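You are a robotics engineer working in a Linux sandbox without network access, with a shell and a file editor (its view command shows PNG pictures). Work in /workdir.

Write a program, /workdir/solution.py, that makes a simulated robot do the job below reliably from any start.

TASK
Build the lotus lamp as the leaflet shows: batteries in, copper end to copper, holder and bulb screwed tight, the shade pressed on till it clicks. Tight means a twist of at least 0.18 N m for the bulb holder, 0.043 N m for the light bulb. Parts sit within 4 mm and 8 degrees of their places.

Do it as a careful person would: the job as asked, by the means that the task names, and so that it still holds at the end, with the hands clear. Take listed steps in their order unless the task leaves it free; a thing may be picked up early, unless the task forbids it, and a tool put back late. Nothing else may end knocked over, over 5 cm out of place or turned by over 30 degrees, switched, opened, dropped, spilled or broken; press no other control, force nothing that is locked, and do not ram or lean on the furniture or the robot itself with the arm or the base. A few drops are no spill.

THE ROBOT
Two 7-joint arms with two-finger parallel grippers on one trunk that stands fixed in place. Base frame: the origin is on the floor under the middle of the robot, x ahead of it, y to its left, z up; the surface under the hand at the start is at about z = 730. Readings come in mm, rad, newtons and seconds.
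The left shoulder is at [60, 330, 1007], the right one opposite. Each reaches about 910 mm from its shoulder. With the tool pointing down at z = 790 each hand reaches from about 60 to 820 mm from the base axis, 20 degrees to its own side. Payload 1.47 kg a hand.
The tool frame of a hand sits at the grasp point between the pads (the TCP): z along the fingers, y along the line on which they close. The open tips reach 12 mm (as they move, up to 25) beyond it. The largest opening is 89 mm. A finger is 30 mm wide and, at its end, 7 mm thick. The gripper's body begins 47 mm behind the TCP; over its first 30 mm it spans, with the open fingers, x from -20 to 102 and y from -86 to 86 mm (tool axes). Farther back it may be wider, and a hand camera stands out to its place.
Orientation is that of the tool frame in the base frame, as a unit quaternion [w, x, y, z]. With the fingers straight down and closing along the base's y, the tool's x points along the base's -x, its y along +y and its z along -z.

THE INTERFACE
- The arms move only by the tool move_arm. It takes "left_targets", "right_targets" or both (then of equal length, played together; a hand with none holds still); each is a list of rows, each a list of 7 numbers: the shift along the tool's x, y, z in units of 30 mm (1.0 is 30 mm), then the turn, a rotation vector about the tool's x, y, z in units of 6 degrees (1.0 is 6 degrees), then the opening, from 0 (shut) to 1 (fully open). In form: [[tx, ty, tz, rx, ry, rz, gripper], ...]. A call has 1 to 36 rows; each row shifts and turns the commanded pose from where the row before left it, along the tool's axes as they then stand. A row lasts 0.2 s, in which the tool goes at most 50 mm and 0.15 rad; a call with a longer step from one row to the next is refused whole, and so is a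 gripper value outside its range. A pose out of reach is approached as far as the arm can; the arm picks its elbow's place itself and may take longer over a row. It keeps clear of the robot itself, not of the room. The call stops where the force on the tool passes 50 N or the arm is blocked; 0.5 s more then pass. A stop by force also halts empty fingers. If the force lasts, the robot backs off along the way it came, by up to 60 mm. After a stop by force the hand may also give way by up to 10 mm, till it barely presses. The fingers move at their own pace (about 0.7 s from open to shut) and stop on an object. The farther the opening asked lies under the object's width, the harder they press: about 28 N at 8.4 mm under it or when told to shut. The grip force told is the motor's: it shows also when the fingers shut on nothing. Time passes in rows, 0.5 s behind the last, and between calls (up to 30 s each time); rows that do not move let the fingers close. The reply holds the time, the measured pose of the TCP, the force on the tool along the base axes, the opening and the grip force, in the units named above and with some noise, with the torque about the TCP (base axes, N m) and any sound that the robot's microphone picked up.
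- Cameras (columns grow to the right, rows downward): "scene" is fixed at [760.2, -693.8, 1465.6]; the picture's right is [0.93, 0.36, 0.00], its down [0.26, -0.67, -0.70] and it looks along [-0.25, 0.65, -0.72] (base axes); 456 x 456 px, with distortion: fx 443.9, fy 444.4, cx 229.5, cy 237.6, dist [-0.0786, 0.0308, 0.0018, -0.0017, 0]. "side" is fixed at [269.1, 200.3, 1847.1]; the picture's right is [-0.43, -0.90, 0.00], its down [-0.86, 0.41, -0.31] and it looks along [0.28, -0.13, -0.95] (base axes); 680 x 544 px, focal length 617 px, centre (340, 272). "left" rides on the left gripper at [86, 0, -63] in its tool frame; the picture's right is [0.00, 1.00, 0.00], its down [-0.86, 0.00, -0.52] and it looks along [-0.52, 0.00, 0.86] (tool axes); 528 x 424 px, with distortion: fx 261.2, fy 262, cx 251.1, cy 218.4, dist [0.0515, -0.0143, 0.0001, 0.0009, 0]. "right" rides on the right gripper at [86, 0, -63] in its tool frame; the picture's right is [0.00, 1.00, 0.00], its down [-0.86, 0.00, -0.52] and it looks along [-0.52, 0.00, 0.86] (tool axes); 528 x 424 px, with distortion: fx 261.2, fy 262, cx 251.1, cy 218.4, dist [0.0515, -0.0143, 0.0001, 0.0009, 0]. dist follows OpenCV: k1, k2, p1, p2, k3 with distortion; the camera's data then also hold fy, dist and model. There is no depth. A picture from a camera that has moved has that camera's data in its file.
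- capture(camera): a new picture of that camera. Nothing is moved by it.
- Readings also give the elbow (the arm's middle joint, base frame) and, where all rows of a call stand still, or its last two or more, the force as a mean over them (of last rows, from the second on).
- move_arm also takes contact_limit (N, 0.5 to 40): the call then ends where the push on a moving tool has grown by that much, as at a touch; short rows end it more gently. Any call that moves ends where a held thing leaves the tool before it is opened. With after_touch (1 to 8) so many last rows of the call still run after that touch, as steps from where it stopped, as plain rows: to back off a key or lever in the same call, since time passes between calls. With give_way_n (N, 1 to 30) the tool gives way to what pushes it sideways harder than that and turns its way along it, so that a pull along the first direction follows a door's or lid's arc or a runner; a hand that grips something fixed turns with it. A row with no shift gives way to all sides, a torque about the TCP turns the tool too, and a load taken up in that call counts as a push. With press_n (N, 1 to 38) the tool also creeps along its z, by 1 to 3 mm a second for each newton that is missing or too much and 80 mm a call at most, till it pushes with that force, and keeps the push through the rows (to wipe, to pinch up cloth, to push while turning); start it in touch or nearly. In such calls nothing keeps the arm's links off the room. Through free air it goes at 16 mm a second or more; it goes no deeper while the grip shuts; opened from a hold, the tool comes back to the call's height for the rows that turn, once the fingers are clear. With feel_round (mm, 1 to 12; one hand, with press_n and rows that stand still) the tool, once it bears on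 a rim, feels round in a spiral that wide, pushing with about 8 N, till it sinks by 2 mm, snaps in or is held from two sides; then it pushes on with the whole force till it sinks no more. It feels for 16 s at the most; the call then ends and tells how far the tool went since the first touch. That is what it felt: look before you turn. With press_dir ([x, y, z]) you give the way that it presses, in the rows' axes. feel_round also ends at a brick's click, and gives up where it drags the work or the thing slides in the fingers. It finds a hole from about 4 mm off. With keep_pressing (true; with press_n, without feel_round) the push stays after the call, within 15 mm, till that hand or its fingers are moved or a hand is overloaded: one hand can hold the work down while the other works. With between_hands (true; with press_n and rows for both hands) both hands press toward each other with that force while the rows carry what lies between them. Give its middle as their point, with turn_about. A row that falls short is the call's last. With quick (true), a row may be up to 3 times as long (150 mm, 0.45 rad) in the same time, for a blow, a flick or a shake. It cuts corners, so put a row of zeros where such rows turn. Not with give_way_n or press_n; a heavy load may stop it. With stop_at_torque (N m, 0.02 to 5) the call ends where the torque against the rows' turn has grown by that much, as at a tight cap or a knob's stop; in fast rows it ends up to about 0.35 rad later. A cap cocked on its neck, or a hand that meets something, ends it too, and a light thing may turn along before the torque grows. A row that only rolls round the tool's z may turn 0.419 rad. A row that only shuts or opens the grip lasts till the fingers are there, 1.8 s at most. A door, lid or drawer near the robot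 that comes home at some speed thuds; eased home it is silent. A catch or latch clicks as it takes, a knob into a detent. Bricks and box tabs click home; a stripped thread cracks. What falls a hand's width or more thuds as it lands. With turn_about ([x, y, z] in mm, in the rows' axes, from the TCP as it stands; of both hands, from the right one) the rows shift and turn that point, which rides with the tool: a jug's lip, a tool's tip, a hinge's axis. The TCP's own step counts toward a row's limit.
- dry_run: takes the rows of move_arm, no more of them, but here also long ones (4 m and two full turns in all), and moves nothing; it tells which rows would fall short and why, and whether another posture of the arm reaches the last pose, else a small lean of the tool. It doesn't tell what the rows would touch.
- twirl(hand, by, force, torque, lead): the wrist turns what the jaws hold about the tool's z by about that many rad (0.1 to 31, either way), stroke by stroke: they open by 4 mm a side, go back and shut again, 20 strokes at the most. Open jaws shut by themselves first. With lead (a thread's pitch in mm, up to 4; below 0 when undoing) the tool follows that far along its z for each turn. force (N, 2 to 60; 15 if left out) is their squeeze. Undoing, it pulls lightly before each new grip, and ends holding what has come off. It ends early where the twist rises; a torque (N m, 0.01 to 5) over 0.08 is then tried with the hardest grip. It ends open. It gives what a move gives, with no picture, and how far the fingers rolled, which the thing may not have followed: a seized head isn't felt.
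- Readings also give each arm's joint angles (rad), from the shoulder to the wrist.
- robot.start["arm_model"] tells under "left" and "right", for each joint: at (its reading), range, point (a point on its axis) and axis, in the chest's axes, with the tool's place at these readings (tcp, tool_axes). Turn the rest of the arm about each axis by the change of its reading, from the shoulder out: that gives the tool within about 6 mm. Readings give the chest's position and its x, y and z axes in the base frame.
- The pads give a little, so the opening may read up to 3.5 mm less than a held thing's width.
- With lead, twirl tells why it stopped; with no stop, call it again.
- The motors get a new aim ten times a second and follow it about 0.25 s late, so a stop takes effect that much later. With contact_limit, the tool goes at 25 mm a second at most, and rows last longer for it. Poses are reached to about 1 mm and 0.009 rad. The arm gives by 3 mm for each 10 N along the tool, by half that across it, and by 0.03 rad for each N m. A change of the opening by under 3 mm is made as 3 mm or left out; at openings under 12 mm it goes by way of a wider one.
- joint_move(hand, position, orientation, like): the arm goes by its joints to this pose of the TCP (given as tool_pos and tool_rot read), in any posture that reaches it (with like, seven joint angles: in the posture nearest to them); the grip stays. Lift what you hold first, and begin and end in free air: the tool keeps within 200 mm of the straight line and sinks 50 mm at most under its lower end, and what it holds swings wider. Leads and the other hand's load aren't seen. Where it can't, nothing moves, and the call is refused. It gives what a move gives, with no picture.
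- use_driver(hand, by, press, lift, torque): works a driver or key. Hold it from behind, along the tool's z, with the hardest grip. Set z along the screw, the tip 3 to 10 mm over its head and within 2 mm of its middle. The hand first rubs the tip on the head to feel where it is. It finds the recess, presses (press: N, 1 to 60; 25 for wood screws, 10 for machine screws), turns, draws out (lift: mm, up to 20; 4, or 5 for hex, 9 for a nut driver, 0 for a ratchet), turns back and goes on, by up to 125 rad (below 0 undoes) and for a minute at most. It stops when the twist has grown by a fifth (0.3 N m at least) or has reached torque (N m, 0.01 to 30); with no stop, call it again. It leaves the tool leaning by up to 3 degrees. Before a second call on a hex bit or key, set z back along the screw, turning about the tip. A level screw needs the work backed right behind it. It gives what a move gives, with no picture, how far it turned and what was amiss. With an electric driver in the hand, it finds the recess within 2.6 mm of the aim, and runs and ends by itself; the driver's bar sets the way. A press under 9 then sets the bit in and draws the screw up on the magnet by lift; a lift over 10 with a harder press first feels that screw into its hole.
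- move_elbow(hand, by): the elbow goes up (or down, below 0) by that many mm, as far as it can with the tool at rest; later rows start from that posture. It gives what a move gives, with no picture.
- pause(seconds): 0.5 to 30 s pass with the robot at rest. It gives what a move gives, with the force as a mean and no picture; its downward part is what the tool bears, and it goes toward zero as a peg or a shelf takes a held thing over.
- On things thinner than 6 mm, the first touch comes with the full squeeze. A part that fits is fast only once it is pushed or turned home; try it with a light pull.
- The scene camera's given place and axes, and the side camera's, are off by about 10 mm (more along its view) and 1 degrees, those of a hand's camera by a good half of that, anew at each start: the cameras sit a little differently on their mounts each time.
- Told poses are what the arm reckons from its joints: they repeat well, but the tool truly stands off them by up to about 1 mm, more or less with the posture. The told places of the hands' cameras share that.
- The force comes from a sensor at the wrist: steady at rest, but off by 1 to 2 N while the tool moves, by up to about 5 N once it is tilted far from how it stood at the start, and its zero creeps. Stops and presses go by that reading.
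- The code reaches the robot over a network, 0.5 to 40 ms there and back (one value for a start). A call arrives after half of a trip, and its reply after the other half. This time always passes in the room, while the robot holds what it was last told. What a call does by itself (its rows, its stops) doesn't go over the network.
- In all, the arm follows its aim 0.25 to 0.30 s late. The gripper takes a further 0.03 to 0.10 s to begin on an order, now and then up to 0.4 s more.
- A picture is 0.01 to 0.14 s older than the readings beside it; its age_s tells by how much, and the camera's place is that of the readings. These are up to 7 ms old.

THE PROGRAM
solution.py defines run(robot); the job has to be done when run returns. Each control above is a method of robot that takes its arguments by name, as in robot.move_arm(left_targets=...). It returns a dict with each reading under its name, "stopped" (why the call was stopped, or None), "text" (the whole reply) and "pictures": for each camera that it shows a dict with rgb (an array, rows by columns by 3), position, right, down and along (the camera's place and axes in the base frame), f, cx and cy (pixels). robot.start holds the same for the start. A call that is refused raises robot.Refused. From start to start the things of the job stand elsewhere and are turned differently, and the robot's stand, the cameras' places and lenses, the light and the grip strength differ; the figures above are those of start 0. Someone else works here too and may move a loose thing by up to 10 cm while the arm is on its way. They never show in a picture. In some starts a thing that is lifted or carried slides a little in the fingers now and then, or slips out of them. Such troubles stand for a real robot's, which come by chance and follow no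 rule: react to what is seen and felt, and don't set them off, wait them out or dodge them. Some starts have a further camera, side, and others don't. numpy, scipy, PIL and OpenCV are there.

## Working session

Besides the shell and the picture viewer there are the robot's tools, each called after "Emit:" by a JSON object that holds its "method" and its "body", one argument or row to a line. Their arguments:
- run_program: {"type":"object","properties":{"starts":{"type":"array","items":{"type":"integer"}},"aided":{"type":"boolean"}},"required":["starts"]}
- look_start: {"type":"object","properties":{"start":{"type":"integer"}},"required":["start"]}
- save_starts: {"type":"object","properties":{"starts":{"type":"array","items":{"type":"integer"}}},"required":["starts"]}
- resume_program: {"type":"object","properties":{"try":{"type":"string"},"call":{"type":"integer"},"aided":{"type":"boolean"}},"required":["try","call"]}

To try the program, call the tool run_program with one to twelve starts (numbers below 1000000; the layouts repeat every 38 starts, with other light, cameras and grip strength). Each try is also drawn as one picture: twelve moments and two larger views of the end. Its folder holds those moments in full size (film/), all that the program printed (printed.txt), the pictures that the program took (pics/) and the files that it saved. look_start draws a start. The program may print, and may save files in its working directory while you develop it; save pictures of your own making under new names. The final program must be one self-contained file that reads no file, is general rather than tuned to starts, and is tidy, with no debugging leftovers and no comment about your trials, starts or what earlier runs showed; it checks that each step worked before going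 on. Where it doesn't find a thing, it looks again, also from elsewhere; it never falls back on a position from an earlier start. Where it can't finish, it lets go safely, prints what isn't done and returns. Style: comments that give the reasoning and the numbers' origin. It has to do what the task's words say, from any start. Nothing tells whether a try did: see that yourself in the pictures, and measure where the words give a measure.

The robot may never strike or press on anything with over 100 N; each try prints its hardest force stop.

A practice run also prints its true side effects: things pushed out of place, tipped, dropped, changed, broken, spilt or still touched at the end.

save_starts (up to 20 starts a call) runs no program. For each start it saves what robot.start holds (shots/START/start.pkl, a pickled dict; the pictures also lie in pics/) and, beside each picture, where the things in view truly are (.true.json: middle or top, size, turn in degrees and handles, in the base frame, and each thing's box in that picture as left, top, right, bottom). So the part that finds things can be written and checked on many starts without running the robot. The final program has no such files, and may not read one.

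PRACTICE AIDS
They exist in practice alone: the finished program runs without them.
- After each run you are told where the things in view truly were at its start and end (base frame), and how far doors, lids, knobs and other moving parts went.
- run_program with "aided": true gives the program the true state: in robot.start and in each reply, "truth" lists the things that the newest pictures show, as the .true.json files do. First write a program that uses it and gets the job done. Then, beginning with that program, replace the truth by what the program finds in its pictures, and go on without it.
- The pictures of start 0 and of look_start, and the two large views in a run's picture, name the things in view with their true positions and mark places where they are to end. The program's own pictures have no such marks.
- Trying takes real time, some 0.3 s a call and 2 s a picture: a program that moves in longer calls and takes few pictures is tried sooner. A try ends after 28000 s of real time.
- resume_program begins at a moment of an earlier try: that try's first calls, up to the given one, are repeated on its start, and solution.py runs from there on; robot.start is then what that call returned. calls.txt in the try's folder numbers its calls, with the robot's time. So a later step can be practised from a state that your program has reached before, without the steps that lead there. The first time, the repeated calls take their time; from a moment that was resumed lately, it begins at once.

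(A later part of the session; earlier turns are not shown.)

```bash
cd /workdir && cat src/e_parts.py src/g_lamp.py src/c_view.py src/dbg.py
```

```text
# ---------------------------------------------------------------- the parts
# Sizes were measured in close pictures. A part's z runs up its hole from its underside.

# Colours in the pictures' tones, counted from the grey of the table.
MOSS, GREEN, DULL_GREEN, LEAF_GREEN = (-0.7, -0.28, 0), (-0.85, -0.88, 0.1), (-0.9, -0.65, 0.17), (-0.9, -1.2, 0.16)
PINK, PALE_PINK, WHITE, BLACK = (-0.07, 0.72, -0.04), (0.09, 0.29, -0.02), (0.22, 0, 0), (-1.1, 0, 0)
YELLOW, AMBER, BLUE, COPPER = (-0.2, 0.16, 1.3), (-0.35, 0.35, 1.2), (-0.5, -0.32, -0.83), (-0.3, 0.47, 0.73)
GREY, WOOD, SHADED_WOOD = (0, 0, 0), (-0.19, 0.21, 0.45), (-0.9, 0.28, 0.57)


class Kind:
    """A kind of part.

    paints: its colours, each with the heights between which it shows.
    grips: where the pads may close on it, as (width, lowest height for the fingertips, highest height).
    rolls: it may be found lying.
    """

    def __init__(self, name, shape, paints=(), grips=(), rolls=False, cloud=None):
        self.name, self.shape, self.paints, self.grips, self.rolls = name, shape, paints, grips, rolls
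        self.cloud = shape.surface() if cloud is None else cloud
        self.height = shape.profile[-1, 1]
        self.radius = np.linalg.norm(self.cloud[:, :2], axis=1).max()
        self.period = 360 / shape.fold if shape.fold > 1 else 0     # after this turn it looks the same; 0 if round

    def reversed(self, frame):
        """The part's frame with its ends changed round, so that its widest stretch stays in place."""
        radius, height = self.shape.profile.T
        return frame @ pose(2 * UP * height[radius > 0.95 * radius.max()].mean(), turn([180, 0, 0]))


class Thing:
    def __init__(self, kind, frame):
        self.kind, self.frame = kind, frame

    @property
    def centre(self):
        return carry(self.frame, self.kind.shape.middle)

    @property
    def cloud(self):
        return carry(self.frame, self.kind.cloud)


def turned(profile, sharp, *holes, **more):
    """A shape whose profile has sharp edges at the listed corners."""
    return Shape(profile, [profile[k] for k in sharp] + list(holes), **more)


def hub(radius, height, petal=(), fold=1):
    """A ring with the 9 mm hole for the stem; petals hide its lower edge."""
    return turned([(radius, 0), (radius, height)], [1] if petal else [0, 1], (4.3, height), petal=petal, fold=fold)


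STEM_TOP = 228.0
FOOT_PROFILE = [(59.7, 0), (59.7, 12.5), (58.9, 14)]
CRADLE = 25.0           # a battery lies this far beside the stem, along the foot's x, with its axis 21 high
FOOT = Kind("lamp foot", turned(FOOT_PROFILE, [0, 2], fold=2, blocks=[
    [(25.8, CRADLE - 10.2, 14), (29.8, CRADLE + 10.2, 26.5)],       # contact plate
    [(15.5, CRADLE + 7.5, 14), (25.8, CRADLE + 10.2, 22)],          # the fins beside it
    [(15.5, CRADLE - 10.2, 14), (25.8, CRADLE - 7.5, 22)]]), [(MOSS, 0, 99)])
STEM = Kind("stem", turned([(4, 14), (4, STEM_TOP)], [1]), grips=[(8, 207, 226), (8, 218, 227)])
BATTERY = Kind("battery", turned([(6.8, -25), (6.8, 23.2)], [0, 1], (6.8, 9.2)),
               [(BLUE, -99, 9), (COPPER, 10, 99)], [(13.6, -9, 9)], rolls=True)
COVER = Kind("foot cover", turned([(54.4, 0), (54.4, 16.7), (49.7, 23.6), (11.7, 23.61), (11.7, 40)],
                                  [0, 1, 2, 4], (4.3, 40)), [(GREEN, 0, 99)], [(23, 27, 40)])
SLEEVE = Kind("stem sleeve", hub(8.8, 16), [(DULL_GREEN, 0, 99)], [(17.6, 2, 16)], rolls=True)
LEAF = Kind("leaf pair", hub(11, 12, [(14, 10.5, 7.4), (22, 16.9, 10.7), (32, 20.6, 13.5), (42, 20.8, 14.7),
                                      (54, 17.1, 14.5), (66, 9.6, 12.7), (76.3, 0, 9.7)], 2),
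            [(LEAF_GREEN, 0, 99)], [(22, 3, 12)])
CALYX = Kind("calyx", hub(13.2, 14, [(15, 7.7, 3.8), (20, 10, 4.6), (26, 9.8, 5.6), (32, 6.7, 6.1), (39.5, 0, 7)], 5),
             [(LEAF_GREEN, 0, 99)], [(26, 7, 14)])
LARGE = Kind("large petal tier", hub(11.2, 16, [(43.4, 26.1, 16), (56.2, 22, 20.5), (69, 13.2, 25.6),
                                                (81.7, 0, 31.4)], 6), [(PINK, 0, 99)], [(22, 9, 16)])
MEDIUM = Kind("medium petal tier", hub(11.2, 16, [(37.1, 21.8, 19.4), (45.7, 19.6, 24.5), (54.4, 12, 31.9),
                                                  (63, 0, 41.3)], 6), [(PALE_PINK, 0, 99)], [(22, 9.5, 16)])
SMALL = Kind("small petal tier", hub(11.2, 16, [(33.3, 18.3, 23.4), (37.8, 16.2, 27), (42.4, 10.5, 34.3),
                                                (46.9, 0, 45.5)], 6), [(WHITE, 16, 16)], [(22, 10.5, 16)])
SPACER = Kind("spacer", hub(9.2, 9), [(WHITE, 0, 99)], [(18, 1.5, 9)], rolls=True)
CROWN = Kind("stamen crown", hub(12.2, 10), [(YELLOW, 10, 10)], [(42.6, 2, 10)],
             cloud=np.vstack([hub(12.2, 10).surface(), circle(21.3, 3, 3), circle(21.3, 8, 3)]))    # with its stamens
HOLDER = Kind("bulb holder", turned([(16.1, 0), (16.1, 19), (11.8, 19.01), (11.8, 33)], [0, 1, 3], (7.3, 33)),
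              [(BLACK, 0, 99)], [(32, 8, 19), (23.6, 21, 33)], rolls=True)
BULB = Kind("light bulb", turned([(5, 0), (6.3, 2.1), (6.3, 14), (7.6, 14.01), (11.1, 22), (11.3, 35.7), (7.7, 43.4)],
                                 [0, 3, 6]), [(WHITE, 17, 99)], [(22.2, 21, 37)], rolls=True)
SHADE = Kind("shade", turned([(15.7, 0), (17, 8), (20.5, 18), (22, 30), (19.7, 42), (14.5, 52), (6, 60), (3, 63)],
                             [0], (12, 0)), [(AMBER, 0, 99)], [(44, 23, 37)], rolls=True)
STAND = Kind("wooden ring", turned([(13, 0), (13, 10)], [0, 1], (8, 10)), [(SHADED_WOOD, 10, 10)])

# The leaflet's order after the batteries: kind, height of its underside above the table
# (the hubs' heights summed up) and the turn of its petals from the foot's y, across the batteries.
STACK = [(COVER, 14, 0), (SLEEVE, 54, 0), (LEAF, 70, 60), (SLEEVE, 82, 0), (LEAF, 98, 150), (SLEEVE, 110, 0),
         (CALYX, 126, 0), (LARGE, 140, 0), (SPACER, 156, 0), (MEDIUM, 165, 30), (SPACER, 181, 0),
         (SMALL, 190, 0), (CROWN, 206, 0), (HOLDER, 216, 0), (BULB, 236, 0), (SHADE, 236, 0)]
# These stand higher by so much till they are screwed or pressed home.
PROUD = {HOLDER: 4.5, BULB: 6.0, SHADE: 1.2}



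# ---------------------------------------------------------------- the lamp

SURE = 0.56     # the lamp's agreement is above this where it stands, and near 0.2 elsewhere


class Lamp:
    """The foot and its stem, with the parts put on so far. It is fitted to pictures like one shape."""

    middle = np.zeros(3)

    def __init__(self, frame):
        self.frame, self.parts = frame, []      # the parts' frames count from the foot's
        self.body, self.girth = np.zeros((0, 3)), np.zeros(320)
        self.add(FOOT, pose())
        self.add(STEM, pose())

    def add(self, kind, frame):
        self.parts.append(Thing(kind, frame))
        self.body = np.vstack([self.body, self.parts[-1].cloud])
        if kind is not BATTERY:
            radius, height = kind.shape.profile.T
            self.girth = np.maximum(self.girth, np.interp(np.arange(320) - frame[2, 3], height, radius, 0, 0))

    def count(self, kind):
        return sum(part.kind is kind for part in self.parts)

    @property
    def cloud(self):
        return carry(self.frame, self.body)

    @property
    def top(self):
        return self.body[:, 2].max()

    def edges(self, eye):
        """As for a shape, without the edges inside another part or behind one."""
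        found = [(part.frame, *part.kind.shape.edges(carry(inverse(part.frame), eye))) for part in self.parts]
        points = np.vstack([carry(frame, points) for frame, points, _ in found])
        normals = np.vstack([normals @ frame[:3, :3].T for frame, _, normals in found])
        sight = points[:, None] + unit(eye - points)[:, None] * np.array([[2, 6, 12, 20]]).T
        girth = self.girth[np.clip(np.round(sight[..., 2]).astype(int), 0, len(self.girth) - 1)]
        seen = (np.hypot(sight[..., 0], sight[..., 1]) > girth - 1).all(1)

        # A depth map with cells of 0.014 rad, in which the body's points leave few holes.
        rays = (np.vstack([self.body, points]) - eye) @ turn(swing(UP, unit(UP * 120 - eye)))
        depth = np.linalg.norm(rays, axis=1)
        cell = np.round((rays[:, :2] / depth[:, None] + 1) / 0.014) @ [150, 1]
        nearest = np.full(150 * 150, np.inf)
        np.minimum.at(nearest, cell.astype(int), depth)
        seen &= (depth < nearest[cell.astype(int)] + 30)[len(self.body):]
        return points[seen], normals[seen]

    def match(self, guess, views, reach=3.0, slack=(30, 30, 0.03, 0.03, 0.03, 5)):
        frame = fit(self, guess, views, reach, slack)
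        return agreement(self, frame, views), frame

    def locate(self, views, least=0.0):
        """Corrects the frame from the pictures, if it is off by more than least, and tells by how much."""
        score, frame = self.match(self.frame, views)
        say("    lamp", round(score, 2), frame[:3, 3], round(bearing(frame[:3, 0]), 1), (frame - self.frame)[:2, 3])  # DBG
        if score < SURE:
            found = self.search(views)
            say("    SEARCHED", round(found[0], 2), found[1][:3, 3], round(bearing(found[1][:3, 0]), 1), found[1][:3, 2])  # DBG
            if found[0] > score + 0.05:
                score, frame = found
        if score < 0.35:
            raise Trouble("the lamp is not where it stood")
        moved = np.linalg.norm(carry(frame, self.body[::50]) - carry(self.frame, self.body[::50]), axis=1).mean()
        if moved > least:
            self.frame = frame
        return moved

    def search(self, views):
        """Tries every turn; failing that, every place within the 100 mm that a thing may be moved, nearest first."""
        def best(guesses, enough, *how):
            result = (0.0, self.frame)
            for guess in guesses:
                score, frame = self.match(guess, views, *how)
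                if score > result[0] + 0.02:
                    result = (score, frame)
                if score > enough:
                    break
            return result

        turns = [pose(rot=turn(UP * yaw)) for yaw in sorted(range(-90, 90, 9), key=abs)]
        score, frame = best([self.frame @ change for change in turns], 1.0)
        if score < SURE:
            steps = sorted(itertools.product(range(-108, 109, 18), repeat=2), key=np.linalg.norm)
            places = [shifted(self.frame, [x, y, 0]) for x, y in steps if np.hypot(x, y) < 115]
            frame = best(places, SURE, 14.0, (30, 30, 0.1, 0.03, 0.03, 0.1))[1]
            frame = best([frame @ change for change in turns], 1.0)[1]
        # It may now stand on a board or across a board's edge, which tips it by 3 degrees.
        score, frame = self.match(frame, views, 6.0, (30, 30, 4, 1, 1, 5))
        if frame[2, 3] > TABLE + 3.5 or frame[2, 2] < np.cos(np.radians(1.5)):
            return score, frame
        return self.match(pose([*frame[:2, 3], TABLE], turn(UP * bearing(frame[:3, 0]))), views)

    def copper_end(self, side, views):
        """Toward which end of the foot's x, 1 or -1, the cradle on that side of the stem has its copper plate."""
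        warmth = {}
        for end in (1, -1):
            plate = np.array([[(end * x, side * CRADLE + y, z) for y in range(-6, 7, 2)]
                              for x, z in ((25.8, 19), (25.8, 23), (27, 26.5), (28.5, 26.5))])
            tones = np.vstack([view.sample(view.tones, carry(self.frame, plate)) for view in views])
            warmth[end] = np.percentile(tones[..., 1] + tones[..., 2], 85)
        say("    copper", side, warmth)  # DBG
        return max(warmth, key=warmth.get)



# ---------------------------------------------------------------- pictures

class View:
    """A picture of a hand's camera with the camera's corrected place."""

    def __init__(self, picture, arm):
        self.rgb = np.ascontiguousarray(picture["rgb"], np.uint8)
        self.focal = np.array([picture["f"], picture.get("fy", picture["f"])], float)
        self.centre = np.array([picture["cx"], picture["cy"]], float)
        self.dist = np.array(picture.get("dist", [0] * 5), float)
        axes = Rotation.from_matrix(np.array([picture["right"], picture["down"], picture["along"]]).T)
        self.told = pose(picture["position"], axes.as_matrix())
        self.hand, self.gap = arm.pose, arm.gap
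        self.correct(arm.mount)
        # Logarithms make contrast independent of the light's strength: brightness, red-green, yellow-blue.
        log = np.log(cv2.GaussianBlur(self.rgb.astype(np.float32), (0, 0), 0.6) + 16)
        red, green, blue = cv2.split(log)
        self.tones = np.dstack([log.mean(2), 1.3 * (red - green), 1.3 * ((red + green) / 2 - blue)])

    def correct(self, mount):
        frame = self.told @ small_move(mount)
        self.eye, self.axes = frame[:3, 3], frame[:3, :3]
        self.clear = np.zeros(self.rgb.shape[:2], np.uint8)
        self.clear[3:-3, 3:-3] = 1
        self.hide_hand(self.hand, self.gap)

    def hide(self, points):
        """Leaves out the part of the picture that a convex thing with these corners covers."""
        points = points[(points - self.eye) @ self.axes[:, 2] > 15]
        if len(points) > 2:
            cv2.fillConvexPoly(self.clear, cv2.convexHull(np.round(self.project(points)).astype(np.int32)), 0)

    def hide_hand(self, hand, gap):
        for box in gripper_boxes(gap)[:8]:
            self.hide(carry(hand, corners(box + [[-0.5], [0.5]])))

    def shows(self, points):
        column, row = np.clip(np.round(self.project(points)).astype(int), 0, np.array(self.clear.shape[::-1]) - 1).T
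        return self.clear[row, column].T > 0

    def project(self, points):
        q = (points - self.eye) @ self.axes
        depth = np.maximum(q[..., 2], 1e-3)
        x, y = np.clip(q[..., 0] / depth, -2, 2), np.clip(q[..., 1] / depth, -2, 2)
        k1, k2, p1, p2, k3 = self.dist
        r = np.minimum(x * x + y * y, 3)
        bent = [x * k + 2 * p1 * x * y + p2 * (r + 2 * x * x), y * k + p1 * (r + 2 * y * y) + 2 * p2 * x * y]
        return np.stack(bent, -1) * self.focal + self.centre

    def rays(self, pixels):
        """Unit directions of these pixels in the camera's own axes."""
        flat = ((pixels - self.centre) / self.focal).reshape(-1, 1, 2)
        flat = cv2.undistortPoints(flat, np.eye(3), self.dist).reshape(-1, 2)
        return unit(np.c_[flat, np.ones(len(flat))])

    def sample(self, image, points):
        """Values of the image where a 2D array of points shows; 0 outside the picture."""
        return cv2.remap(image, self.project(points).astype(np.float32), None, cv2.INTER_LINEAR)




import builtins, pickle, time, traceback, os
MAX_TROUBLES = 14
def enough():
    _now['k'] += 1
    return _now['k'] >= MAX_TROUBLES
_log = open('log.txt', 'a')
np.set_printoptions(precision=2, suppress=True, linewidth=200)
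def say(*a): builtins.print(*a, file=_log, flush=True)
_now = {'clock': 0, 'n': 0, 't0': time.time(), 'crops': [], 'k': 0}
def clock(): return '%.0f s, call %d, real %.0f' % (_now['clock'], _now['n'], time.time() - _now['t0'])
def where(): return [f'{f.name}:{f.lineno}' for f in traceback.extract_tb(__import__('sys').exc_info()[2])][1:]
_read = Arm.read
def read(self, reply):
    _read(self, reply); _now['clock'] = reply.get('clock', 0)
    self.text = ' | '.join(l for l in reply.get('text', '').split('\n') if not any(k in l for k in ('tool_', 'elbow', 'joint', 'chest', 'finger_', 'wrist_', 'clock', 'mean force')))
    if 'heard' in reply.get('text', '') or 'leant' in reply.get('text', '') or (self.stopped and not any(k in self.stopped for k in ('as much as was asked','it sank','torque asked'))): say('    HEARD', self.text, self.force, self.pose[:3, 3])
Arm.read = read
_shots = []
def look(self):
    pic = self.robot.capture(camera=self.side)["pictures"][self.side]
    view = View(pic, self); view.number = len(_shots)
    _shots.append(dict(side=self.side, pose=self.pose, gap=self.gap, mount=self.mount, pic={k: (cv2.imencode('.png', np.asarray(v, np.uint8))[1] if k == 'rgb' else v) for k, v in pic.items()}))
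    return view
Arm.look = look
_fits = []
def draw(shape, frame, views, label):
    _fits.append((label, frame, [(v.number, v.eye) for v in views]))
    for v in views:
        pts = carry(frame, shape.edges(carry(inverse(frame), v.eye))[0])
        if not len(pts): continue
        uv = v.project(pts); lo, hi = np.clip(uv.min(0), 0, 528), np.clip(uv.max(0), 0, 528); c = (lo + hi) / 2; h = (hi - lo).max() * .6 + 6; S = 100 / h
        M = np.array([[S, 0, 100 - S * c[0]], [0, S, 100 - S * c[1]]]); im = cv2.warpAffine(v.rgb[..., ::-1].copy(), M, (200, 200), flags=cv2.INTER_CUBIC)
        im = (255 * (im / 255.) ** .8).astype(np.uint8)
        for q in uv[v.shows(pts)]: cv2.circle(im, tuple(int(a * 8) for a in M @ [*q, 1]), 3, (0, 0, 255), -1, cv2.LINE_AA, 3)
        cv2.putText(im, '%d %s' % (v.number, label), (2, 12), cv2.FONT_HERSHEY_SIMPLEX, .42, (0, 255, 255), 1)
        _now['crops'].append(im)
def dump():
    pickle.dump(dict(shots=_shots, fits=_fits, crops=[cv2.imencode('.jpg', c)[1] for c in _now['crops']]), open('dbg.pkl', 'wb'))
class _Counted:
    def __init__(s, r): s._r = r
    def __getattr__(s, k):
        f = getattr(s._r, k)
        if k in ('start', 'Refused'): return f
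        def g(**kw):
            r = f(**kw)
            _now['n'] += 1
            return r
        return g
_run = run
def run(robot):
    try: _run(_Counted(robot))
    finally: say('end', clock()); dump()
_states = []
def _kinds(): return {k.name: k for k in globals().values() if isinstance(k, Kind)}
def snap(job, label, left=None):
    T = lambda t: (t.kind.name, t.frame.copy())
    if job.map is None: return
    _states.append(dict(label=label, call=_now['n'], left=left, lamp=job.lamp.frame.copy(), parts=[T(p) for p in job.lamp.parts[2:]], loose=[T(t) for t in job.loose],
        leaflet=job.leaflet, boards=np.packbits(job.map.boards), table=np.packbits(job.map.table), worker=job.worker and job.worker.side, placed=job.placed and T(job.placed), missed=list(job.missed), refuted=list(job.refuted), skew=job.skew,
        held=job.held and (job.held[0].side, T(job.held[1])), origin=job.origin and T(job.origin),
        arms=[{k: getattr(a, k) for k in ('mount', 'pose', 'command', 'adrift', 'opening', 'gap', 'joints', 'squeeze', 'force', 'elbow', 'heard')} for a in job.arms]))
def restore(job, s):
    K = _kinds(); T = lambda t: Thing(K[t[0]], np.array(t[1]))
    job.lamp = Lamp(np.array(s['lamp']))
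    for n, f in s['parts']: job.lamp.add(K[n], np.array(f))
    job.loose, job.leaflet, job.skew = [T(t) for t in s['loose']], s['leaflet'], s['skew']
    m = job.map = Map.__new__(Map)
    x, y = np.meshgrid(np.arange(180, 960, CELL), np.arange(-640, 820, CELL), indexing="ij"); m.grid = np.dstack([x, y, np.full(x.shape, TABLE + 15)])
    m.boards, m.table = (np.unpackbits(s[k])[:x.size].reshape(x.shape) > 0 for k in ('boards', 'table')); m.free = m.table.copy()
    A = {a.side: a for a in job.arms}
    for a, d in zip(job.arms, s['arms']): a.__dict__.update(d)
    job.placed = T(s['placed']) if isinstance(s.get('placed'), tuple) else None; job.missed, job.refuted = list(s.get('missed', [])), list(s.get('refuted', []))
    job.worker = A.get(s['worker']); job.held = s['held'] and (A[s['held'][0]], T(s['held'][1])); job.origin = s['origin'] and T(s['origin'])
def dump():
    pickle.dump(dict(shots=_shots, fits=_fits, states=_states, crops=[cv2.imencode('.jpg', c)[1] for c in _now['crops']]), open('dbg.pkl', 'wb'))
def resume(job, steps):
    if '_RESUME' not in globals(): return steps, False
    import base64, zlib
    s = pickle.loads(zlib.decompress(base64.b64decode(_RESUME))); restore(job, s); _now['n'] = s['call']
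    return steps[len(steps) - s['left']:], True
```

```bash
cd /workdir && cat src/d_fit.py; cat off.py; cat lg.sh; cat tmp/lib.py | tail -30; cat res.py
```

```text
# ---------------------------------------------------------------- shapes and their fit to pictures

def spaced(line, step):
    """Points about a step apart along a broken line, and the line's direction at each."""
    points, ways = [], []
    for a, b in zip(line[:-1], line[1:]):
        count = max(1, round(np.linalg.norm(b - a) / step))
        points.append(a + (np.arange(count)[:, None] + 0.5) / count * (b - a))
        ways.append(np.tile(unit(b - a), (count, 1)))
    return np.vstack(points), np.vstack(ways)


def circle(radius, height, step):
    angles = np.linspace(0, 2 * np.pi, int(np.clip(2 * np.pi * radius / step, 12, 90)) + 1)
    return np.c_[radius * np.cos(angles), radius * np.sin(angles), np.full(len(angles), height)]


def box_edges(low, high):
    """Rows of point and the normals of the two faces that meet there, along the edges of a box."""
    box, rows = np.array([low, high], float), []
    for axis, i, j in itertools.product(range(3), (0, 1), (0, 1)):
        first, second = (axis + 1) % 3, (axis + 2) % 3
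        ends = box.copy()
        ends[:, first], ends[:, second] = box[i, first], box[j, second]
        rows += [[point, (2 * i - 1) * np.eye(3)[first], (2 * j - 1) * np.eye(3)[second]]
                 for point in spaced(ends, 2.5)[0]]
    return np.array(rows)


class Shape:
    """A body turned about z from a profile of (radius, height), with what stands out from it.

    rings are its sharp round edges; petal is half the rim of one of its fold petals;
    blocks are boxes on it, each there four times, mirrored in x and y.
    """

    def __init__(self, profile, rings, petal=(), fold=1, blocks=()):
        self.profile, self.petal, self.fold = np.array(profile, float), np.array(petal, float), fold
        self.middle = np.array([0, 0, self.profile[[0, -1], 1].mean()])
        wall, ways = spaced(self.profile, 2.0)
        slopes = np.arctan2(-ways[:, 0], ways[:, 1])
        # At a rounded outer corner the outline stays while the normal sweeps from one wall to the next.
        legs = np.diff(self.profile, axis=0)
        legs = np.arctan2(-legs[:, 0], legs[:, 1])
        for corner, before, after in zip(self.profile[1:], legs, legs[1:]):
            if tuple(corner) not in rings:
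                sweep = np.arange(before, after, 0.08)[1:]
                wall, slopes = np.vstack([wall, np.tile(corner, (len(sweep), 1))]), np.r_[slopes, sweep]
        self.wall = np.c_[wall, np.cos(slopes), np.sin(slopes)]
        self.blocks = [np.sort(np.array(block) * [x, y, 1], axis=0)
                       for block in blocks for x in (1, -1) for y in (1, -1)]
        self.creases = np.vstack([np.zeros((0, 3, 3))] + [box_edges(*block) for block in self.blocks])
        lines = [self.petal * [1, side, 1] @ turn(UP * 360 * k / fold).T
                 for k in range(fold) for side in (1, -1) if len(petal)]
        lines += [circle(*ring, 2.0) for ring in rings]
        self.points, self.ways = (np.vstack(column) for column in zip(*(spaced(line, 3.0) for line in lines)))

    def surface(self):
        """Points about 3 mm apart all over the shape."""
        skin = np.vstack([[0, self.profile[0, 1]], self.profile, [0, self.profile[-1, 1]]])
        points = [circle(radius, height, 3.0) for radius, height in np.vstack([spaced(skin, 3.0)[0], self.profile])]
        points += [self.creases[:, 0]]
        if len(self.petal):
            rim = spaced(np.vstack([[10, 5, 3], self.petal]), 3.0)[0]       # petals spring from low on the hub
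            # Across its width a petal is cupped, by 0.27 of its half width.
            blade = np.array([(x, y * t, z - 0.27 * y * (1 - t * t))
                              for x, y, z in rim for t in np.linspace(-1, 1, int(y / 1.5) + 2)])
            points += [blade @ turn(UP * 360 * k / self.fold).T for k in range(self.fold)]
        return np.vstack(points)

    def edges(self, eye):
        """The edge points that an eye sees, and for each the direction across the edge."""
        radius, height, out, up = self.wall.T
        cosine = (radius * out - up * (eye[2] - height)) / np.maximum(out * np.hypot(*eye[:2]), 1e-6)
        grazed = abs(cosine) < 1
        angle = np.arctan2(eye[1], eye[0]) + np.r_[np.arccos(cosine[grazed]), -np.arccos(cosine[grazed])]
        radius, height, out, up = np.tile(self.wall[grazed], (2, 1)).T
        facing = (self.creases[:, 1:] * (eye - self.creases[:, :1])).sum(2) > 0
        outline = self.creases[facing[:, 0] != facing[:, 1]]
        sharp = np.vstack([self.points, outline[:, 0]])
        ways = np.vstack([self.ways, np.cross(outline[:, 1], outline[:, 2])])
        points = np.vstack([np.c_[radius * np.cos(angle), radius * np.sin(angle), height], sharp])
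        normals = np.vstack([np.c_[out * np.cos(angle), out * np.sin(angle), up], unit(np.cross(ways, sharp - eye))])
        sight = points[:, None] + unit(eye - points)[:, None] * np.array([[1, 2, 4, 7, 11, 16, 22, 30]]).T
        body = np.interp(sight[..., 2] + 0.02, self.profile[:, 1], self.profile[:, 0], 0, 0)
        seen = (np.hypot(sight[..., 0], sight[..., 1]) > body - 0.25).all(1)
        for low, high in self.blocks:
            seen &= ~((sight > low + 0.05) & (sight < high - 0.05)).all(2).any(1)
        return points[seen], normals[seen]


class Lines:
    """Straight edges, each given by its ends, which can be fitted like a shape."""

    def __init__(self, ends, step):
        self.points, self.ways = (np.vstack(column) for column in zip(*(spaced(pair, step) for pair in ends)))
        self.middle = self.points.mean(0)

    def edges(self, eye):
        return self.points, unit(np.cross(self.ways, self.points - eye))


def find_edges(shape, frame, views, reach):
    """Looks up to reach mm across each edge of the shape for an edge in the pictures.

    Returns rows of point, normal, offset of the edge found, its weight (0 to 1) and the pixel size.
    """
    steps = np.linspace(-1, 1, 25)
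    rows = [np.zeros((0, 9))]
    for view in views:
        points, normals = shape.edges(carry(inverse(frame), view.eye))
        points, normals = carry(frame, points), normals @ frame[:3, :3].T
        clear = view.shows(points)
        points, normals = points[clear], normals[clear]
        if not len(points):
            continue
        pixel = np.linalg.norm(points - view.eye, axis=1) / view.focal[0]
        span = np.maximum(reach, 1.5 * pixel)
        line = points[:, None] + normals[:, None] * (span[:, None] * steps)[..., None]
        half = (normals * 0.7 * pixel[:, None])[:, None]
        rise = np.linalg.norm(view.sample(view.tones, line + half) - view.sample(view.tones, line - half), axis=2)
        peak = np.zeros_like(rise)
        peak[:, 1:-1] = (rise[:, 1:-1] >= rise[:, :-2]) & (rise[:, 1:-1] > rise[:, 2:])
        each, best = np.arange(len(rise)), np.clip(np.argmax(peak * np.sqrt(rise) * np.exp(-steps ** 2), 1), 1, 23)
        before, top, after = (rise[each, best + k] for k in (-1, 0, 1))
        between = np.clip(0.5 * (before - after) / np.minimum(before - 2 * top + after, -1e-6), -0.5, 0.5)
        # Grain makes steps of about 0.03 in the tones; from 0.18 on an edge is beyond doubt.
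        weight = np.clip((top - 0.03) / 0.15, 0, 1) * peak[each, best]
        rows.append(np.c_[points, normals, (steps[best] + between / 12) * span, weight, pixel])
    return np.vstack(rows)


def agreement(shape, frame, views):
    """The share of the shape's edges, 0 to 1, that the pictures show within a pixel of their place."""
    rows = find_edges(shape, frame, views, 0)
    return (rows[:, 7] * np.exp(-0.5 * (rows[:, 6] / rows[:, 8]) ** 2)).sum() / max(len(rows), 30)


def fit(shape, guess, views, reach=4.0, slack=(20, 20, 20, 20, 20, 20), axes=np.eye(3)):
    """Moves the shape from the guess till its edges lie on those of the pictures.

    slack tells how far the guess may be wrong: mm along the axes, then degrees about them.
    """
    both = np.kron(np.eye(2), axes)
    stiffness = both @ np.diag(np.r_[slack[:3], np.radians(slack[3:])] ** -2.0) @ both.T
    frame = guess
    for span in reach * np.array([1, 1, 0.7, 0.7, 0.5, 0.35, 0.25, 0.2]):
        rows = find_edges(shape, frame, views, span)
        centre = carry(frame, shape.middle)
        slopes = np.c_[rows[:, 3:6], np.cross(rows[:, :3] - centre, rows[:, 3:6])]
        offset, weight, pixel = rows[:, 6:].T
        strayed = np.r_[centre - carry(guess, shape.middle), np.radians(turn_vector(frame[:3, :3] @ guess[:3, :3].T))]
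        change = np.zeros(6)
        for narrowing in (2, 3, 4, 5):
            misfit = (offset - slopes @ change) * narrowing / np.maximum(span, 2 * pixel)
            trust = weight / (1 + misfit ** 2) / (2 * pixel) ** 2
            change = np.linalg.solve(slopes.T @ (slopes * trust[:, None]) + stiffness,
                                     slopes.T @ (trust * offset) - stiffness @ strayed)
        frame = pose(centre + change[:3], turn(np.degrees(change[3:]))) @ shifted(frame, -centre)
    return frame


# ---------------------------------------------------------------- how a camera sits on its hand

# The outline of an open finger as the camera sees it, in the tool frame: its end, the pad's end and far side, its back.
FINGER = np.array([[(15, 47, 10.4), (15, 50.5, 10.4)], [(10, 44.5, 10.8), (-10, 44.5, 10.8)],
                   [(-14.6, 44.5, 6), (-14.6, 44.5, -20)], [(15, 51.8, 8), (15, 51.8, -2)]])
FINGERS = Lines(np.concatenate([FINGER, FINGER * [1, -1, 1]]), 1.0)


def small_move(six):
    """The pose of a shift in mm and a rotation vector in degrees."""
    return pose(six[:3], turn(six[3:]))


def shared_marks(views):
    """Marks that show in two pictures: for each, the pictures' numbers and the rays in their cameras' axes."""
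    sift, matcher = cv2.SIFT_create(contrastThreshold=0.015), cv2.BFMatcher()
    found = []
    for number, view in enumerate(views):
        marks, looks = sift.detectAndCompute(cv2.cvtColor(view.rgb, cv2.COLOR_RGB2GRAY), None)
        if len(marks) > 10:
            # OpenCV's SIFT reports its marks a quarter of a pixel too far right and down.
            found.append((number, view.rays(np.array([mark.pt for mark in marks]) - 0.25), looks))
    pairs = [((a[0], b[0]), (a[1][best.queryIdx], b[1][best.trainIdx]))
             for a, b in itertools.combinations(found, 2)
             for best, second in matcher.knnMatch(a[2], b[2], 2)
             if best.distance < 0.7 * second.distance
             and a[1][best.queryIdx] @ b[1][best.trainIdx] < 0.9999]    # the fingers never move in the picture
    if len(pairs) < 60:
        raise Trouble("the pictures show too little to check the camera")
    return (np.array(column) for column in zip(*pairs))


def calibrate(views):
    """How the camera truly sits on the hand, and the places of the marks that it has seen twice.

    With the right mount the two rays to a mark meet. That tells its turn; the fingers tell its place.
    """
    numbers, rays = shared_marks(views)
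    # The given errors of the mount, then those of the arm's pose for each picture.
    spread = np.vstack([[6, 6, 9, 0.6, 0.6, 0.6]] + [[0.6, 0.6, 0.6, 0.1, 0.1, 0.1]] * len(views))

    def lines(errors):
        mount, *strays = errors.reshape(-1, 6) * spread
        cameras = np.array([view.told @ small_move(mount + stray) for view, stray in zip(views, strays)])[numbers]
        return cameras[..., :3, 3], (cameras[..., :3, :3] @ rays[..., None])[..., 0]

    def misses(errors):
        eyes, ways = lines(errors)
        normals = np.cross(unit(eyes[:, 1] - eyes[:, 0])[:, None], ways)
        return views[0].focal[0] * (normals[:, 0] * ways[:, 1]).sum(1) / np.linalg.norm(normals, axis=(1, 2))

    def residuals(errors, pixels):
        off = misses(errors) / pixels
        return np.r_[np.sign(off) * np.sqrt(np.log1p(off ** 2)), errors]      # false pairs count little

    errors = np.zeros(spread.size)
    for pixels in (5, 2, 0.8, 0.35):
        errors = least_squares(residuals, errors, args=(pixels,), max_nfev=25).x
    mounts = []
    for view in views:
        view.correct(errors[:6] * spread[0])
        view.clear[:] = 1
        seen = fit(FINGERS, view.hand, [view], 5.0, (5, 5, 5, 0.1, 0.1, 0.1), view.hand[:3, :3])
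        mount = inverse(view.told) @ view.hand @ inverse(seen) @ pose(view.eye, view.axes)
        mounts.append(np.r_[mount[:3, 3], turn_vector(mount[:3, :3])])

    eyes, ways = lines(errors)
    across = np.cross(ways[:, 0], ways[:, 1])
    square = np.maximum((across ** 2).sum(1), 1e-9)
    depth = (np.cross(eyes[:, 1] - eyes[:, 0], ways[:, 1]) * across).sum(1) / square
    sure = (abs(misses(errors)) < 0.5) & (square > 0.02) & (depth > 0)
    say("  mounts sd", np.std(mounts, axis=0), "marks", errors[:6] * spread[0], sure.sum())  # DBG
    return np.median(mounts, axis=0), (eyes[:, 0] + ways[:, 0] * depth[:, None])[sure]


"""offline helpers: rebuild a job's knowledge from the pictures of a final-build run"""
import sys,glob,json,os,pickle,numpy as np,cv2
os.chdir('/tmp')
exec(''.join(open(f).read() for f in sorted(glob.glob('/workdir/src/[a-z]_*.py'))))
np.set_printoptions(precision=2,suppress=True,linewidth=200)
def say(*a): print(*a)
def draw(*a): pass
class R: start=pickle.load(open('/workdir/shots/0/start.pkl','rb'))
CAMROT=np.array([[0,1,0],[-np.cos(np.radians(31)),0,-np.sin(np.radians(31))],[-np.sin(np.radians(31)),0,np.cos(np.radians(31))]]).T
def names(run):
    f=sorted(glob.glob(f'/workdir/runs/{run}*'))[-1]
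    return sorted(((int(os.path.basename(p).split('_')[0]),os.path.basename(p)[:-4].split('_')[1],p) for p in glob.glob(f+'/pics/*.png')))
def view_of(job,entry,gap=FULL_GAP):
    n,side,p=entry; j=json.load(open(p[:-4]+'.json')); j['rgb']=cv2.imread(p)[...,::-1]
    arm=job.arms[side=='right']; rot=Rotation.from_matrix(np.array([j['right'],j['down'],j['along']]).T@CAMROT.T).as_matrix()
    arm.pose=arm.command=pose(j['position']-rot@CAMERA,rot); arm.gap=gap
    v=View(j,arm); v.number=n; return v
def surveys(run):
    N=[e for e in names(run) if e[0]>0]; out=[]
    for i,e in enumerate(N):
        j=json.load(open(e[2][:-4]+'.json'))
        if e[1]=='left' and np.linalg.norm(np.array(j['position'])[:2]-[540,515])<6 and j['position'][2]>1120: out.append(N[i:i+16])
    return out
def fake_survey(job,entries):
    it=iter(entries)
    for a in job.arms:
        a.rest=lambda *x:None; a.move=lambda *x,**k:None; a.look=lambda: view_of(job,next(it))
    job.survey()
    for a in job.arms:
        del a.rest,a.move,a.look
        a.joints=np.array([-15-7*a.sign,-26,0,122,0,84,0.]); a.pose=a.command=a.pose_at(a.joints); a.elbow=a.shoulder+[0,0,290]
def stack_to(job,kind,nth=0):
    for side in (1,-1): job.lamp.add(BATTERY,pose([0,side*CRADLE,21],turn([0,90*side,0])))
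    for k,seat,yaw in STACK:
        if k is kind:
            if nth==0: return seat,yaw
            nth-=1
        job.lamp.add(k,pose(UP*seat,turn(UP*(yaw-90))))
#!/bin/bash
# lg.sh [run prefix] : log of the newest (or named) run without the survey's list
d=$(ls -d /workdir/runs/${1}* | tail -1); echo $d; grep -v '^   [a-z]' $d/log.txt | cut -c1-${W:-190}
def run(robot):
    job = Job(robot)
    failing = (Trouble, robot.Refused, ValueError, IndexError, cv2.error)      # the last three from senseless pictures
    steps, fresh, failures = job.steps(), False, 0
    steps, fresh = resume(job, steps)  # DBG
    while steps and failures < 10:
        name, step, *arguments = steps[0]
        say("==", name, "at", clock())  # DBG
        try:
            if not fresh:
                job.clear_hands()
                job.survey()
                # A part that is not yet checked, screwed or pressed home must not be shaken or lifted by.
                if job.placed is None and step in (job.insert_battery, job.put_on):
                    job.stand_lamp()
                fresh = True
            snap(job, name, len(steps))  # DBG
            step(*arguments)
            steps, failures, job.missed = steps[1:], 0, []
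        except failing as trouble:
            print(f"At {name}: {trouble}.")
            say("!! TROUBLE", trouble, where())  # DBG
            snap(job, "TROUBLE " + str(trouble))  # DBG
            if enough(): return  # DBG
            fresh, failures = isinstance(trouble, Askew), failures + 1
    try:
        job.clear_hands()
    except failing as trouble:
        print(f"At the end: {trouble}.")
    print("Not done: " + ", ".join(step[0] for step in steps) + "." if steps else "The lamp is built.")
"""res.py RUN index : build solution.py that resumes at that snapshot; prints the call number"""
import sys,glob,pickle,zlib,base64,os
f=sorted(glob.glob(f'/workdir/runs/{sys.argv[1]}*'))[-1]; D=pickle.load(open(f+'/dbg.pkl','rb'))
if len(sys.argv)<3:
    for i,s in enumerate(D['states']): print(i,s['call'],s['label'])
else:
    s=D['states'][int(sys.argv[2])]
    open('/tmp/resume.py','w').write('_RESUME = %r\n'%base64.b64encode(zlib.compress(pickle.dumps(s))).decode())
    os.system('./build.sh /tmp/resume.py'); print(os.path.basename(f),s['call'],s['label'])
```

```bash
cd /workdir && cat t69.py; ls -t tmp/*.py | head; ls runs | tail -40; grep -H "SEAT large" runs/0[3-6]*/log.txt | cut -c1-150 | tail -50
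```

```text
exec(open('/workdir/off.py').read())
def say(*a): pass
run=sys.argv[1]; x,y,yaw=map(float,sys.argv[2:5])
S=surveys(run); job=Job(R)
cache=f'/workdir/tmp/{run}_mounts.pkl'
if os.path.exists(cache): M=pickle.load(open(cache,'rb'))
else:
    M=[calibrate([view_of(job,e) for e in S[0][8*k:8*k+8]])[0] for k in (0,1)]; pickle.dump(M,open(cache,'wb'))
for a,m in zip(job.arms,M): a.mount=m
foot=pose([x,y,TABLE],turn(UP*(yaw-90)))
N=[e for e in names(run) if e[0]>0]
toothed=[(k,s,w) for k,s,w in STACK if k.period]
for e,f in zip(N,N[1:]):
    if f[0]!=e[0]+1 or e[1]==f[1]: continue
    vw=view_of(job,e); aw=job.arms[e[1]=='right']; pw=aw.pose
    v=view_of(job,f,30); a=job.arms[f[1]=='right']
    if np.linalg.norm(pw[:2,3]-[x,y+215*aw.sign])>30 or np.linalg.norm(a.pose[:2,3]-[x,y])>60: continue
    vw.hide_hand(a.pose,30)
    out=[]
    for k,s,w in toothed:
        best=(0,0)
        for by in ((0,36) if k is CALYX else (0,)):
            g=foot@pose(UP*s,turn(UP*(w-90+by)))
            for d in (0,-8,8):
                fr=fit(k.shape,g@pose(rot=turn(UP*d)),[vw,v],4.0,(2,2,2,1,1,10)); sc=agreement(k.shape,fr,[vw,v])
                if sc>best[0]+.02: best=(sc,wrap(bearing(fr[:3,0])-bearing(g[:3,0]),k.period))
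        out.append('%5.1f(%.2f)'%(best[1],best[0]) if best[0]>.36 else '     -     ')
    print(e[0],f[1][0],round(a.pose[2,3]),' '.join(out),flush=True)
tmp/exp3.py
tmp/lib.py
tmp/final_056.py
tmp/exp2.py
tmp/exp1.py
tmp/dbg_053.py
tmp/final_052.py
tmp/new.py
tmp/final_044.py
tmp/final_038.py
052_start252
052_start253
052_start254
052_start255
052_start256
052_start257
052_start258
052_start259
053_start248
053_start251
053_start258
053_start260
053_start261
053_start262
053_start263
053_start264
053_start265
053_start266
053_start267
053_start268
054_start261
055_start261
056_start269
056_start270
056_start271
056_start272
056_start273
056_start274
056_start275
056_start276
056_start277
056_start278
056_start279
056_start280
057_start278
058_start278
059_start271
060_start271
061_start271
062_start271
runs/038_start195/log.txt:    SEAT large petal tier 0.79 [ 0.11 -0.16 -0.46] [-0.01 -0.01 -1.46]
runs/038_start199/log.txt:    SEAT large petal tier 0.8 [-0.94 -0.33 -1.39] [ 0.19 -0.07 -1.92]
runs/038_start203/log.txt:    SEAT large petal tier 0.77 [-1.   -0.18 -0.98] [ 0.57 -0.47  0.37]
runs/038_start210/log.txt:    SEAT large petal tier 0.78 [ 0.99  0.25 -1.4 ] [ 0.21  0.21 -0.25]
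runs/038_start211/log.txt:    SEAT large petal tier 0.58 [ 0.29 -0.07 -2.72] [ 0.64 -0.63  1.36]
runs/038_start212/log.txt:    SEAT large petal tier 0.77 [-0.96  0.02 -1.34] [ 0.05  0.2  -0.22]
runs/038_start214/log.txt:    SEAT large petal tier 0.76 [-0.58 -0.73 -0.54] [0.22 0.26 1.89]
runs/038_start216/log.txt:    SEAT large petal tier 0.81 [ 0.08 -0.17 -0.92] [ 0.38 -0.39  1.43]
runs/038_start218/log.txt:    SEAT large petal tier 0.8 [-0.16 -0.54 -0.95] [-0.31  0.73  1.24]
runs/040_start196/log.txt:    SEAT large petal tier 0.83 [ 0.75  0.16 -0.77] [-0.22  0.09  0.89]
runs/040_start201/log.txt:    SEAT large petal tier 0.75 [-0.13 -0.29 -0.17] [-0.13  0.02  0.04]
runs/040_start217/log.txt:    SEAT large petal tier 0.84 [ 1.26  0.44 -0.61] [ 0.14 -0.02 -0.05]
runs/040_start219/log.txt:    SEAT large petal tier 0.77 [-0.15 -0.04 -0.21] [ 0.05 -0.14 -0.03]
runs/040_start220/log.txt:    SEAT large petal tier 0.75 [-0.21  0.46 -0.86] [-0.37  0.28 -0.05]
runs/040_start221/log.txt:    SEAT large petal tier 0.74 [ 0.35  0.68 -1.44] [-0.35  1.06 -0.3 ]
runs/040_start222/log.txt:    SEAT large petal tier 0.83 [-0.03 -0.2  -1.36] [-0.15 -0.46 49.13]
runs/040_start222/log.txt:    SEAT large petal tier 0.75 [ 0.56 -0.4  -0.61] [-0.06 -0.21 -2.63]
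runs/040_start223/log.txt:    SEAT large petal tier 0.81 [ 0.15  0.04 -0.99] [-0.28  0.38 -0.89]
runs/040_start224/log.txt:    SEAT large petal tier 0.84 [-0.59 -0.22 -1.17] [0.16 0.55 4.83]
runs/040_start224/log.txt:    SEAT large petal tier 0.79 [ 0.32 -0.19 -0.71] [0.04 0.53 0.71]
runs/040_start225/log.txt:    SEAT large petal tier 0.77 [ 0.33  0.2  -1.09] [-0.37  0.66  1.88]
runs/040_start226/log.txt:    SEAT large petal tier 0.69 [-0.15  0.49 -1.77] [ 0.14  0.31 -2.49]
runs/040_start227/log.txt:    SEAT large petal tier 0.83 [ 0.21 -0.5  -1.06] [-0.42 -0.75 -0.92]
runs/050_start228/log.txt:    SEAT large petal tier 0.73 [-0.51  0.43 -1.58] [-0.29 -0.13  0.76]
runs/050_start231/log.txt:    SEAT large petal tier 0.77 [ 0.03 -0.17 -0.93] [-0.25  0.78 -0.01]
runs/050_start234/log.txt:    SEAT large petal tier 0.81 [ 0.28  0.06 -1.2 ] [-0.09  0.16  1.61]
runs/050_start239/log.txt:    SEAT large petal tier 0.77 [ 0.18  0.31 -0.79] [-0.25  0.24  0.03]
runs/050_start240/log.txt:    SEAT large petal tier 0.77 [-0.54 -0.   -1.12] [-0.45  0.75 -2.78]
runs/050_start241/log.txt:    SEAT large petal tier 0.78 [ 0.9   0.37 -0.05] [ 0.5  -0.15  0.87]
runs/050_start242/log.txt:    SEAT large petal tier 0.74 [ 0.08  0.29 -1.06] [-0.17  0.66  0.15]
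runs/050_start243/log.txt:    SEAT large petal tier 0.61 [ 0.49  0.08 -2.79] [ 0.02 -0.26  1.67]
runs/050_start244/log.txt:    SEAT large petal tier 0.81 [ 0.55  0.04 -1.51] [-0.05  0.38 14.68]
runs/050_start244/log.txt:    SEAT large petal tier 0.77 [ 0.5   0.45 -0.62] [ 0.07  0.21 -1.48]
runs/050_start245/log.txt:    SEAT large petal tier 0.75 [-0.38  0.84 -0.99] [-0.01 -0.04 -0.83]
runs/050_start246/log.txt:    SEAT large petal tier 0.77 [-0.03 -0.32 -0.83] [-0.28  0.49 -1.02]
runs/050_start247/log.txt:    SEAT large petal tier 0.83 [-0.82 -0.85 -1.23] [ 0.23 -0.27  1.09]
runs/053_start248/log.txt:    SEAT large petal tier 0.76 [ 0.35 -0.24 -1.1 ] [-0.    0.56 -0.47]
runs/053_start251/log.txt:    SEAT large petal tier 0.79 [-0.71 -0.59 -0.9 ] [ 0.13 -0.02  0.6 ]
runs/053_start258/log.txt:    SEAT large petal tier 0.73 [-0.1  -0.3  -1.16] [ 0.09  0.58 -0.1 ]
runs/053_start260/log.txt:    SEAT large petal tier 0.8 [-0.39  0.03 -1.53] [-0.12 -0.32 -1.44]
runs/053_start261/log.txt:    SEAT large petal tier 0.85 [-0.37 -0.23 -1.25] [-0.   -0.08 -1.45]
runs/053_start262/log.txt:    SEAT large petal tier 0.78 [-0.16  0.26 -0.3 ] [0.06 0.34 2.38]
runs/053_start263/log.txt:    SEAT large petal tier 0.76 [-0.07 -0.13 -1.36] [-0.36  0.88  2.  ]
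runs/053_start264/log.txt:    SEAT large petal tier 0.77 [-0.13  0.14 -0.43] [-0.55  0.54 -2.02]
runs/053_start265/log.txt:    SEAT large petal tier 0.8 [-0.54  0.93 -1.75] [ 0.05  0.01 -1.28]
runs/053_start266/log.txt:    SEAT large petal tier 0.8 [ 0.55 -0.17 -0.8 ] [-0.14  0.35 -4.2 ]
runs/053_start266/log.txt:    SEAT large petal tier 0.83 [-0.26 -0.24 -0.03] [0.04 0.36 0.11]
runs/053_start267/log.txt:    SEAT large petal tier 0.85 [ 0.45  0.01 -1.24] [-0.13  0.12 -1.02]
runs/053_start268/log.txt:    SEAT large petal tier 0.65 [-0.42  0.77 -2.82] [0.15 0.84 7.39]
runs/053_start268/log.txt:    SEAT large petal tier 0.68 [-0.87  0.51 -1.55] [1.83 1.03 0.74]
```

```bash
cd /workdir && grep -h -B8 "SEAT stamen" runs/0[4-5]*/log.txt | grep -E "going to|down to|SEAT stamen|FELT" | cut -c1-130 | tail -60; head -c 1500 runs/056_start271/calls.txt; sed -n 408,425p runs/056_start271/calls.txt | cut -c1-200
```

```text
    down to 207.3 beside [-0.05  0.19]
    SEAT stamen crown 0.67 [-0.24  0.76 -0.62] [-0.63  0.23  0.03]
    going to 216.0 False 216.4 [ 0.7 -0.8  0.4]
    going to 207.0 False 207.8 [0.1 0.  2.5]
    down to 207.8 beside [0.76 0.3 ]
    SEAT stamen crown 0.74 [ 0.07 -0.78 -0.7 ] [ 0.47 -0.43 -0.02]
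    going to 216.0 False 216.3 [2.6 1.1 1.1]
    going to 207.0 False 207.6 [2.6 2.  2.6]
    down to 207.6 beside [0.29 0.42]
    SEAT stamen crown 0.75 [-0.2  -0.4   0.33] [-0.09 -0.07 -0.  ]
    going to 216.0 False 215.5 [0.1 0.2 0.1]
    going to 207.0 False 208.2 [-0.3  0.2  1.5]
    down to 208.2 beside [ 0.19 -0.43]
    SEAT stamen crown 0.74 [-0.2   0.21 -0.43] [-0.23  0.4  -0.01]
    going to 216.0 False 216.1 [ 0.  -0.3 -0.1]
    going to 207.0 True 209.2 [-0.2  0.   0. ]
    FELT 206.0 [-0.2  0.2 -3.2]  [ 0.7 -4.6  7.4]
    down to 206.0 beside [ 0.2 -0.2]
    SEAT stamen crown 0.69 [ 0.24 -0.84 -3.14] [ 0.17 -0.33  0.  ]
    going to 216.0 False 215.7 [ 0.1 -0.3  0.3]
    going to 207.0 False 207.0 [0.  0.1 0.1]
    down to 207.0 beside [-0.03  0.35]
    SEAT stamen crown 0.59 [-0.14 -0.01 -1.72] [ 0.31 -0.45  0.02]
    going to 216.0 False 216.2 [ 0.8 -2.5  0.7]
    going to 207.0 False 207.3 [ 1.6 -2.5  1.1]
    down to 207.3 beside [-0.02 -1.38]
    SEAT stamen crown 0.73 [-0.13  0.44 -1.04] [-0.47  0.31  0.01]
    going to 216.0 False 216.6 [ 1.5 -2.1  1.1]
    going to 207.0 False 207.9 [ 1.  -2.3  2.4]
    down to 207.9 beside [-0.15 -0.85]
    SEAT stamen crown 0.74 [-0.65 -0.21 -1.68] [ 0.25 -0.73 -0.02]
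    going to 216.0 False 215.8 [-0.1  0.1  0.1]
    going to 207.0 False 207.4 [-0.2 -0.1  0.2]
    down to 207.4 beside [0.29 0.24]
    SEAT stamen crown 0.74 [0.08 0.19 0.13] [-0.5   0.32  0.01]
    going to 216.0 False 215.7 [-0.1 -0.2  0.1]
    going to 207.0 False 208.2 [-0.2  0.4  1.7]
    down to 208.2 beside [ 0.85 -0.15]
    SEAT stamen crown 0.72 [-0.4  -0.26 -0.94] [ 0.32 -0.72 -0.04]
    going to 216.0 False 216.2 [-0.8 -0.7 -0.4]
    going to 207.0 False 206.5 [-0.7 -0.7  0.5]
    down to 206.5 beside [-0.01 -0.36]
    SEAT stamen crown 0.69 [-0.32  0.39 -1.2 ] [-0.13 -0.37 -0.01]
    going to 216.0 False 215.2 [-0.1  0.   0.2]
    going to 207.0 False 208.5 [-0.3  0.3  2.5]
    going to 207.0 False 208.4 [-0.4  0.3  3.4]
    down to 208.4 beside [0.26 0.06]
    SEAT stamen crown 0.72 [ 0.12  0.52 -0.21] [ 0.34  0.31 -0.01]
    going to 216.0 False 215.9 [0.2 0.  0. ]
    going to 207.0 False 208.1 [-0.2  0.1  3.1]
    down to 208.1 beside [ 0.05 -0.29]
    SEAT stamen crown 0.75 [-0.14  0.05  0.04] [ 0.53 -0.26  0.01]
    going to 216.0 False 215.9 [ 0.  -0.7  0.1]
    going to 205.0 False 206.2 [-0.4 -0.5  2.7]
    down to 206.2 beside [ 0.46 -0.14]
    SEAT stamen crown 0.78 [ 0.22 -0.39 -0.07] [ 0.17 -0.2   0.  ]
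    going to 216.0 True 226.8 [0.  0.1 0. ]
    FELT 207.1 [ -1.4   0.3 -19.7]  [ 1.6 -2.8  7.2]
    down to 207.1 beside [-0.64 -0.02]
    SEAT stamen crown 0.72 [-0.24 -0.12  0.37] [ 0.27 -0.74  0.  ]
1 1.0 s move_arm
2 4.5 s joint_move
3 5.7 s move_arm
4 9.4 s joint_move
5 11.8 s move_arm
6 11.8 s capture
7 14.4 s move_arm
8 14.4 s capture
9 17.4 s move_arm
10 17.4 s capture
11 20.0 s move_arm
12 20.0 s capture
13 22.0 s move_arm
14 22.0 s capture
15 24.0 s move_arm
16 24.0 s capture
17 26.4 s move_arm
18 26.4 s capture
19 29.2 s move_arm
20 29.2 s capture
21 30.2 s move_arm
22 32.1 s joint_move
23 36.9 s move_arm
24 36.9 s capture
25 39.5 s move_arm
26 39.5 s capture
27 42.5 s move_arm
28 42.5 s capture
29 45.3 s move_arm
30 45.3 s capture
31 47.4 s move_arm
32 47.5 s capture
33 49.4 s move_arm
34 49.4 s capture
35 51.8 s move_arm
36 51.8 s capture
37 54.6 s move_arm
38 54.6 s capture
39 55.6 s move_arm
40 57.2 s joint_move
41 87.2 s dry_run
42 90.0 s move_arm
43 90.0 s capture
44 90.3 s dry_run
45 92.5 s move_arm
46 92.5 s capture
47 94.3 s dry_run
48 96.0 s move_arm
49 96.1 s capture
50 99.1 s move_arm
51 100.7 s move_arm
52 102.8 s move_arm
53 106.0 s move_arm
54 108.3 s move_arm
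55 110.4 s move_arm
56 111.4 s move_arm
57 111.9 s dry_run
58 115.3 s move_arm
59 115.3 s capture
60 115.5 s dry_run
61 117.7 s move_arm
62 117.7 s capture
63 118.8 s dry_run
64 122.3 s move_arm
65 122.3 s capture
66 123.3 s dry_run
67 125.6 s move_arm
68 125.7 s capture
69 128.5 s dry_run
70 131.1 s move_arm
71 131.1 s capture
72 132.1 s move_arm
73 133.7 s move_arm
74 135.1 s move_arm
75 136.2 s move_arm
76 137.4 s move_arm
77 138.6 s dry_run
78 143.3 s move_arm
79 143.4 s capture
80 144.5 408 642.3 s move_arm
409 642.4 s capture
410 643.8 s move_arm
411 645.4 s move_arm
412 645.4 s capture
413 645.4 s capture
414 667.9 s dry_run
415 671.9 s move_arm
416 671.9 s capture
417 672.9 s move_arm
418 674.7 s move_arm
419 676.0 s move_arm
420 677.8 s move_arm
421 678.6 s move_arm
422 679.9 s move_arm
423 681.5 s move_arm
424 681.5 s capture
425 681.5 s capture
```

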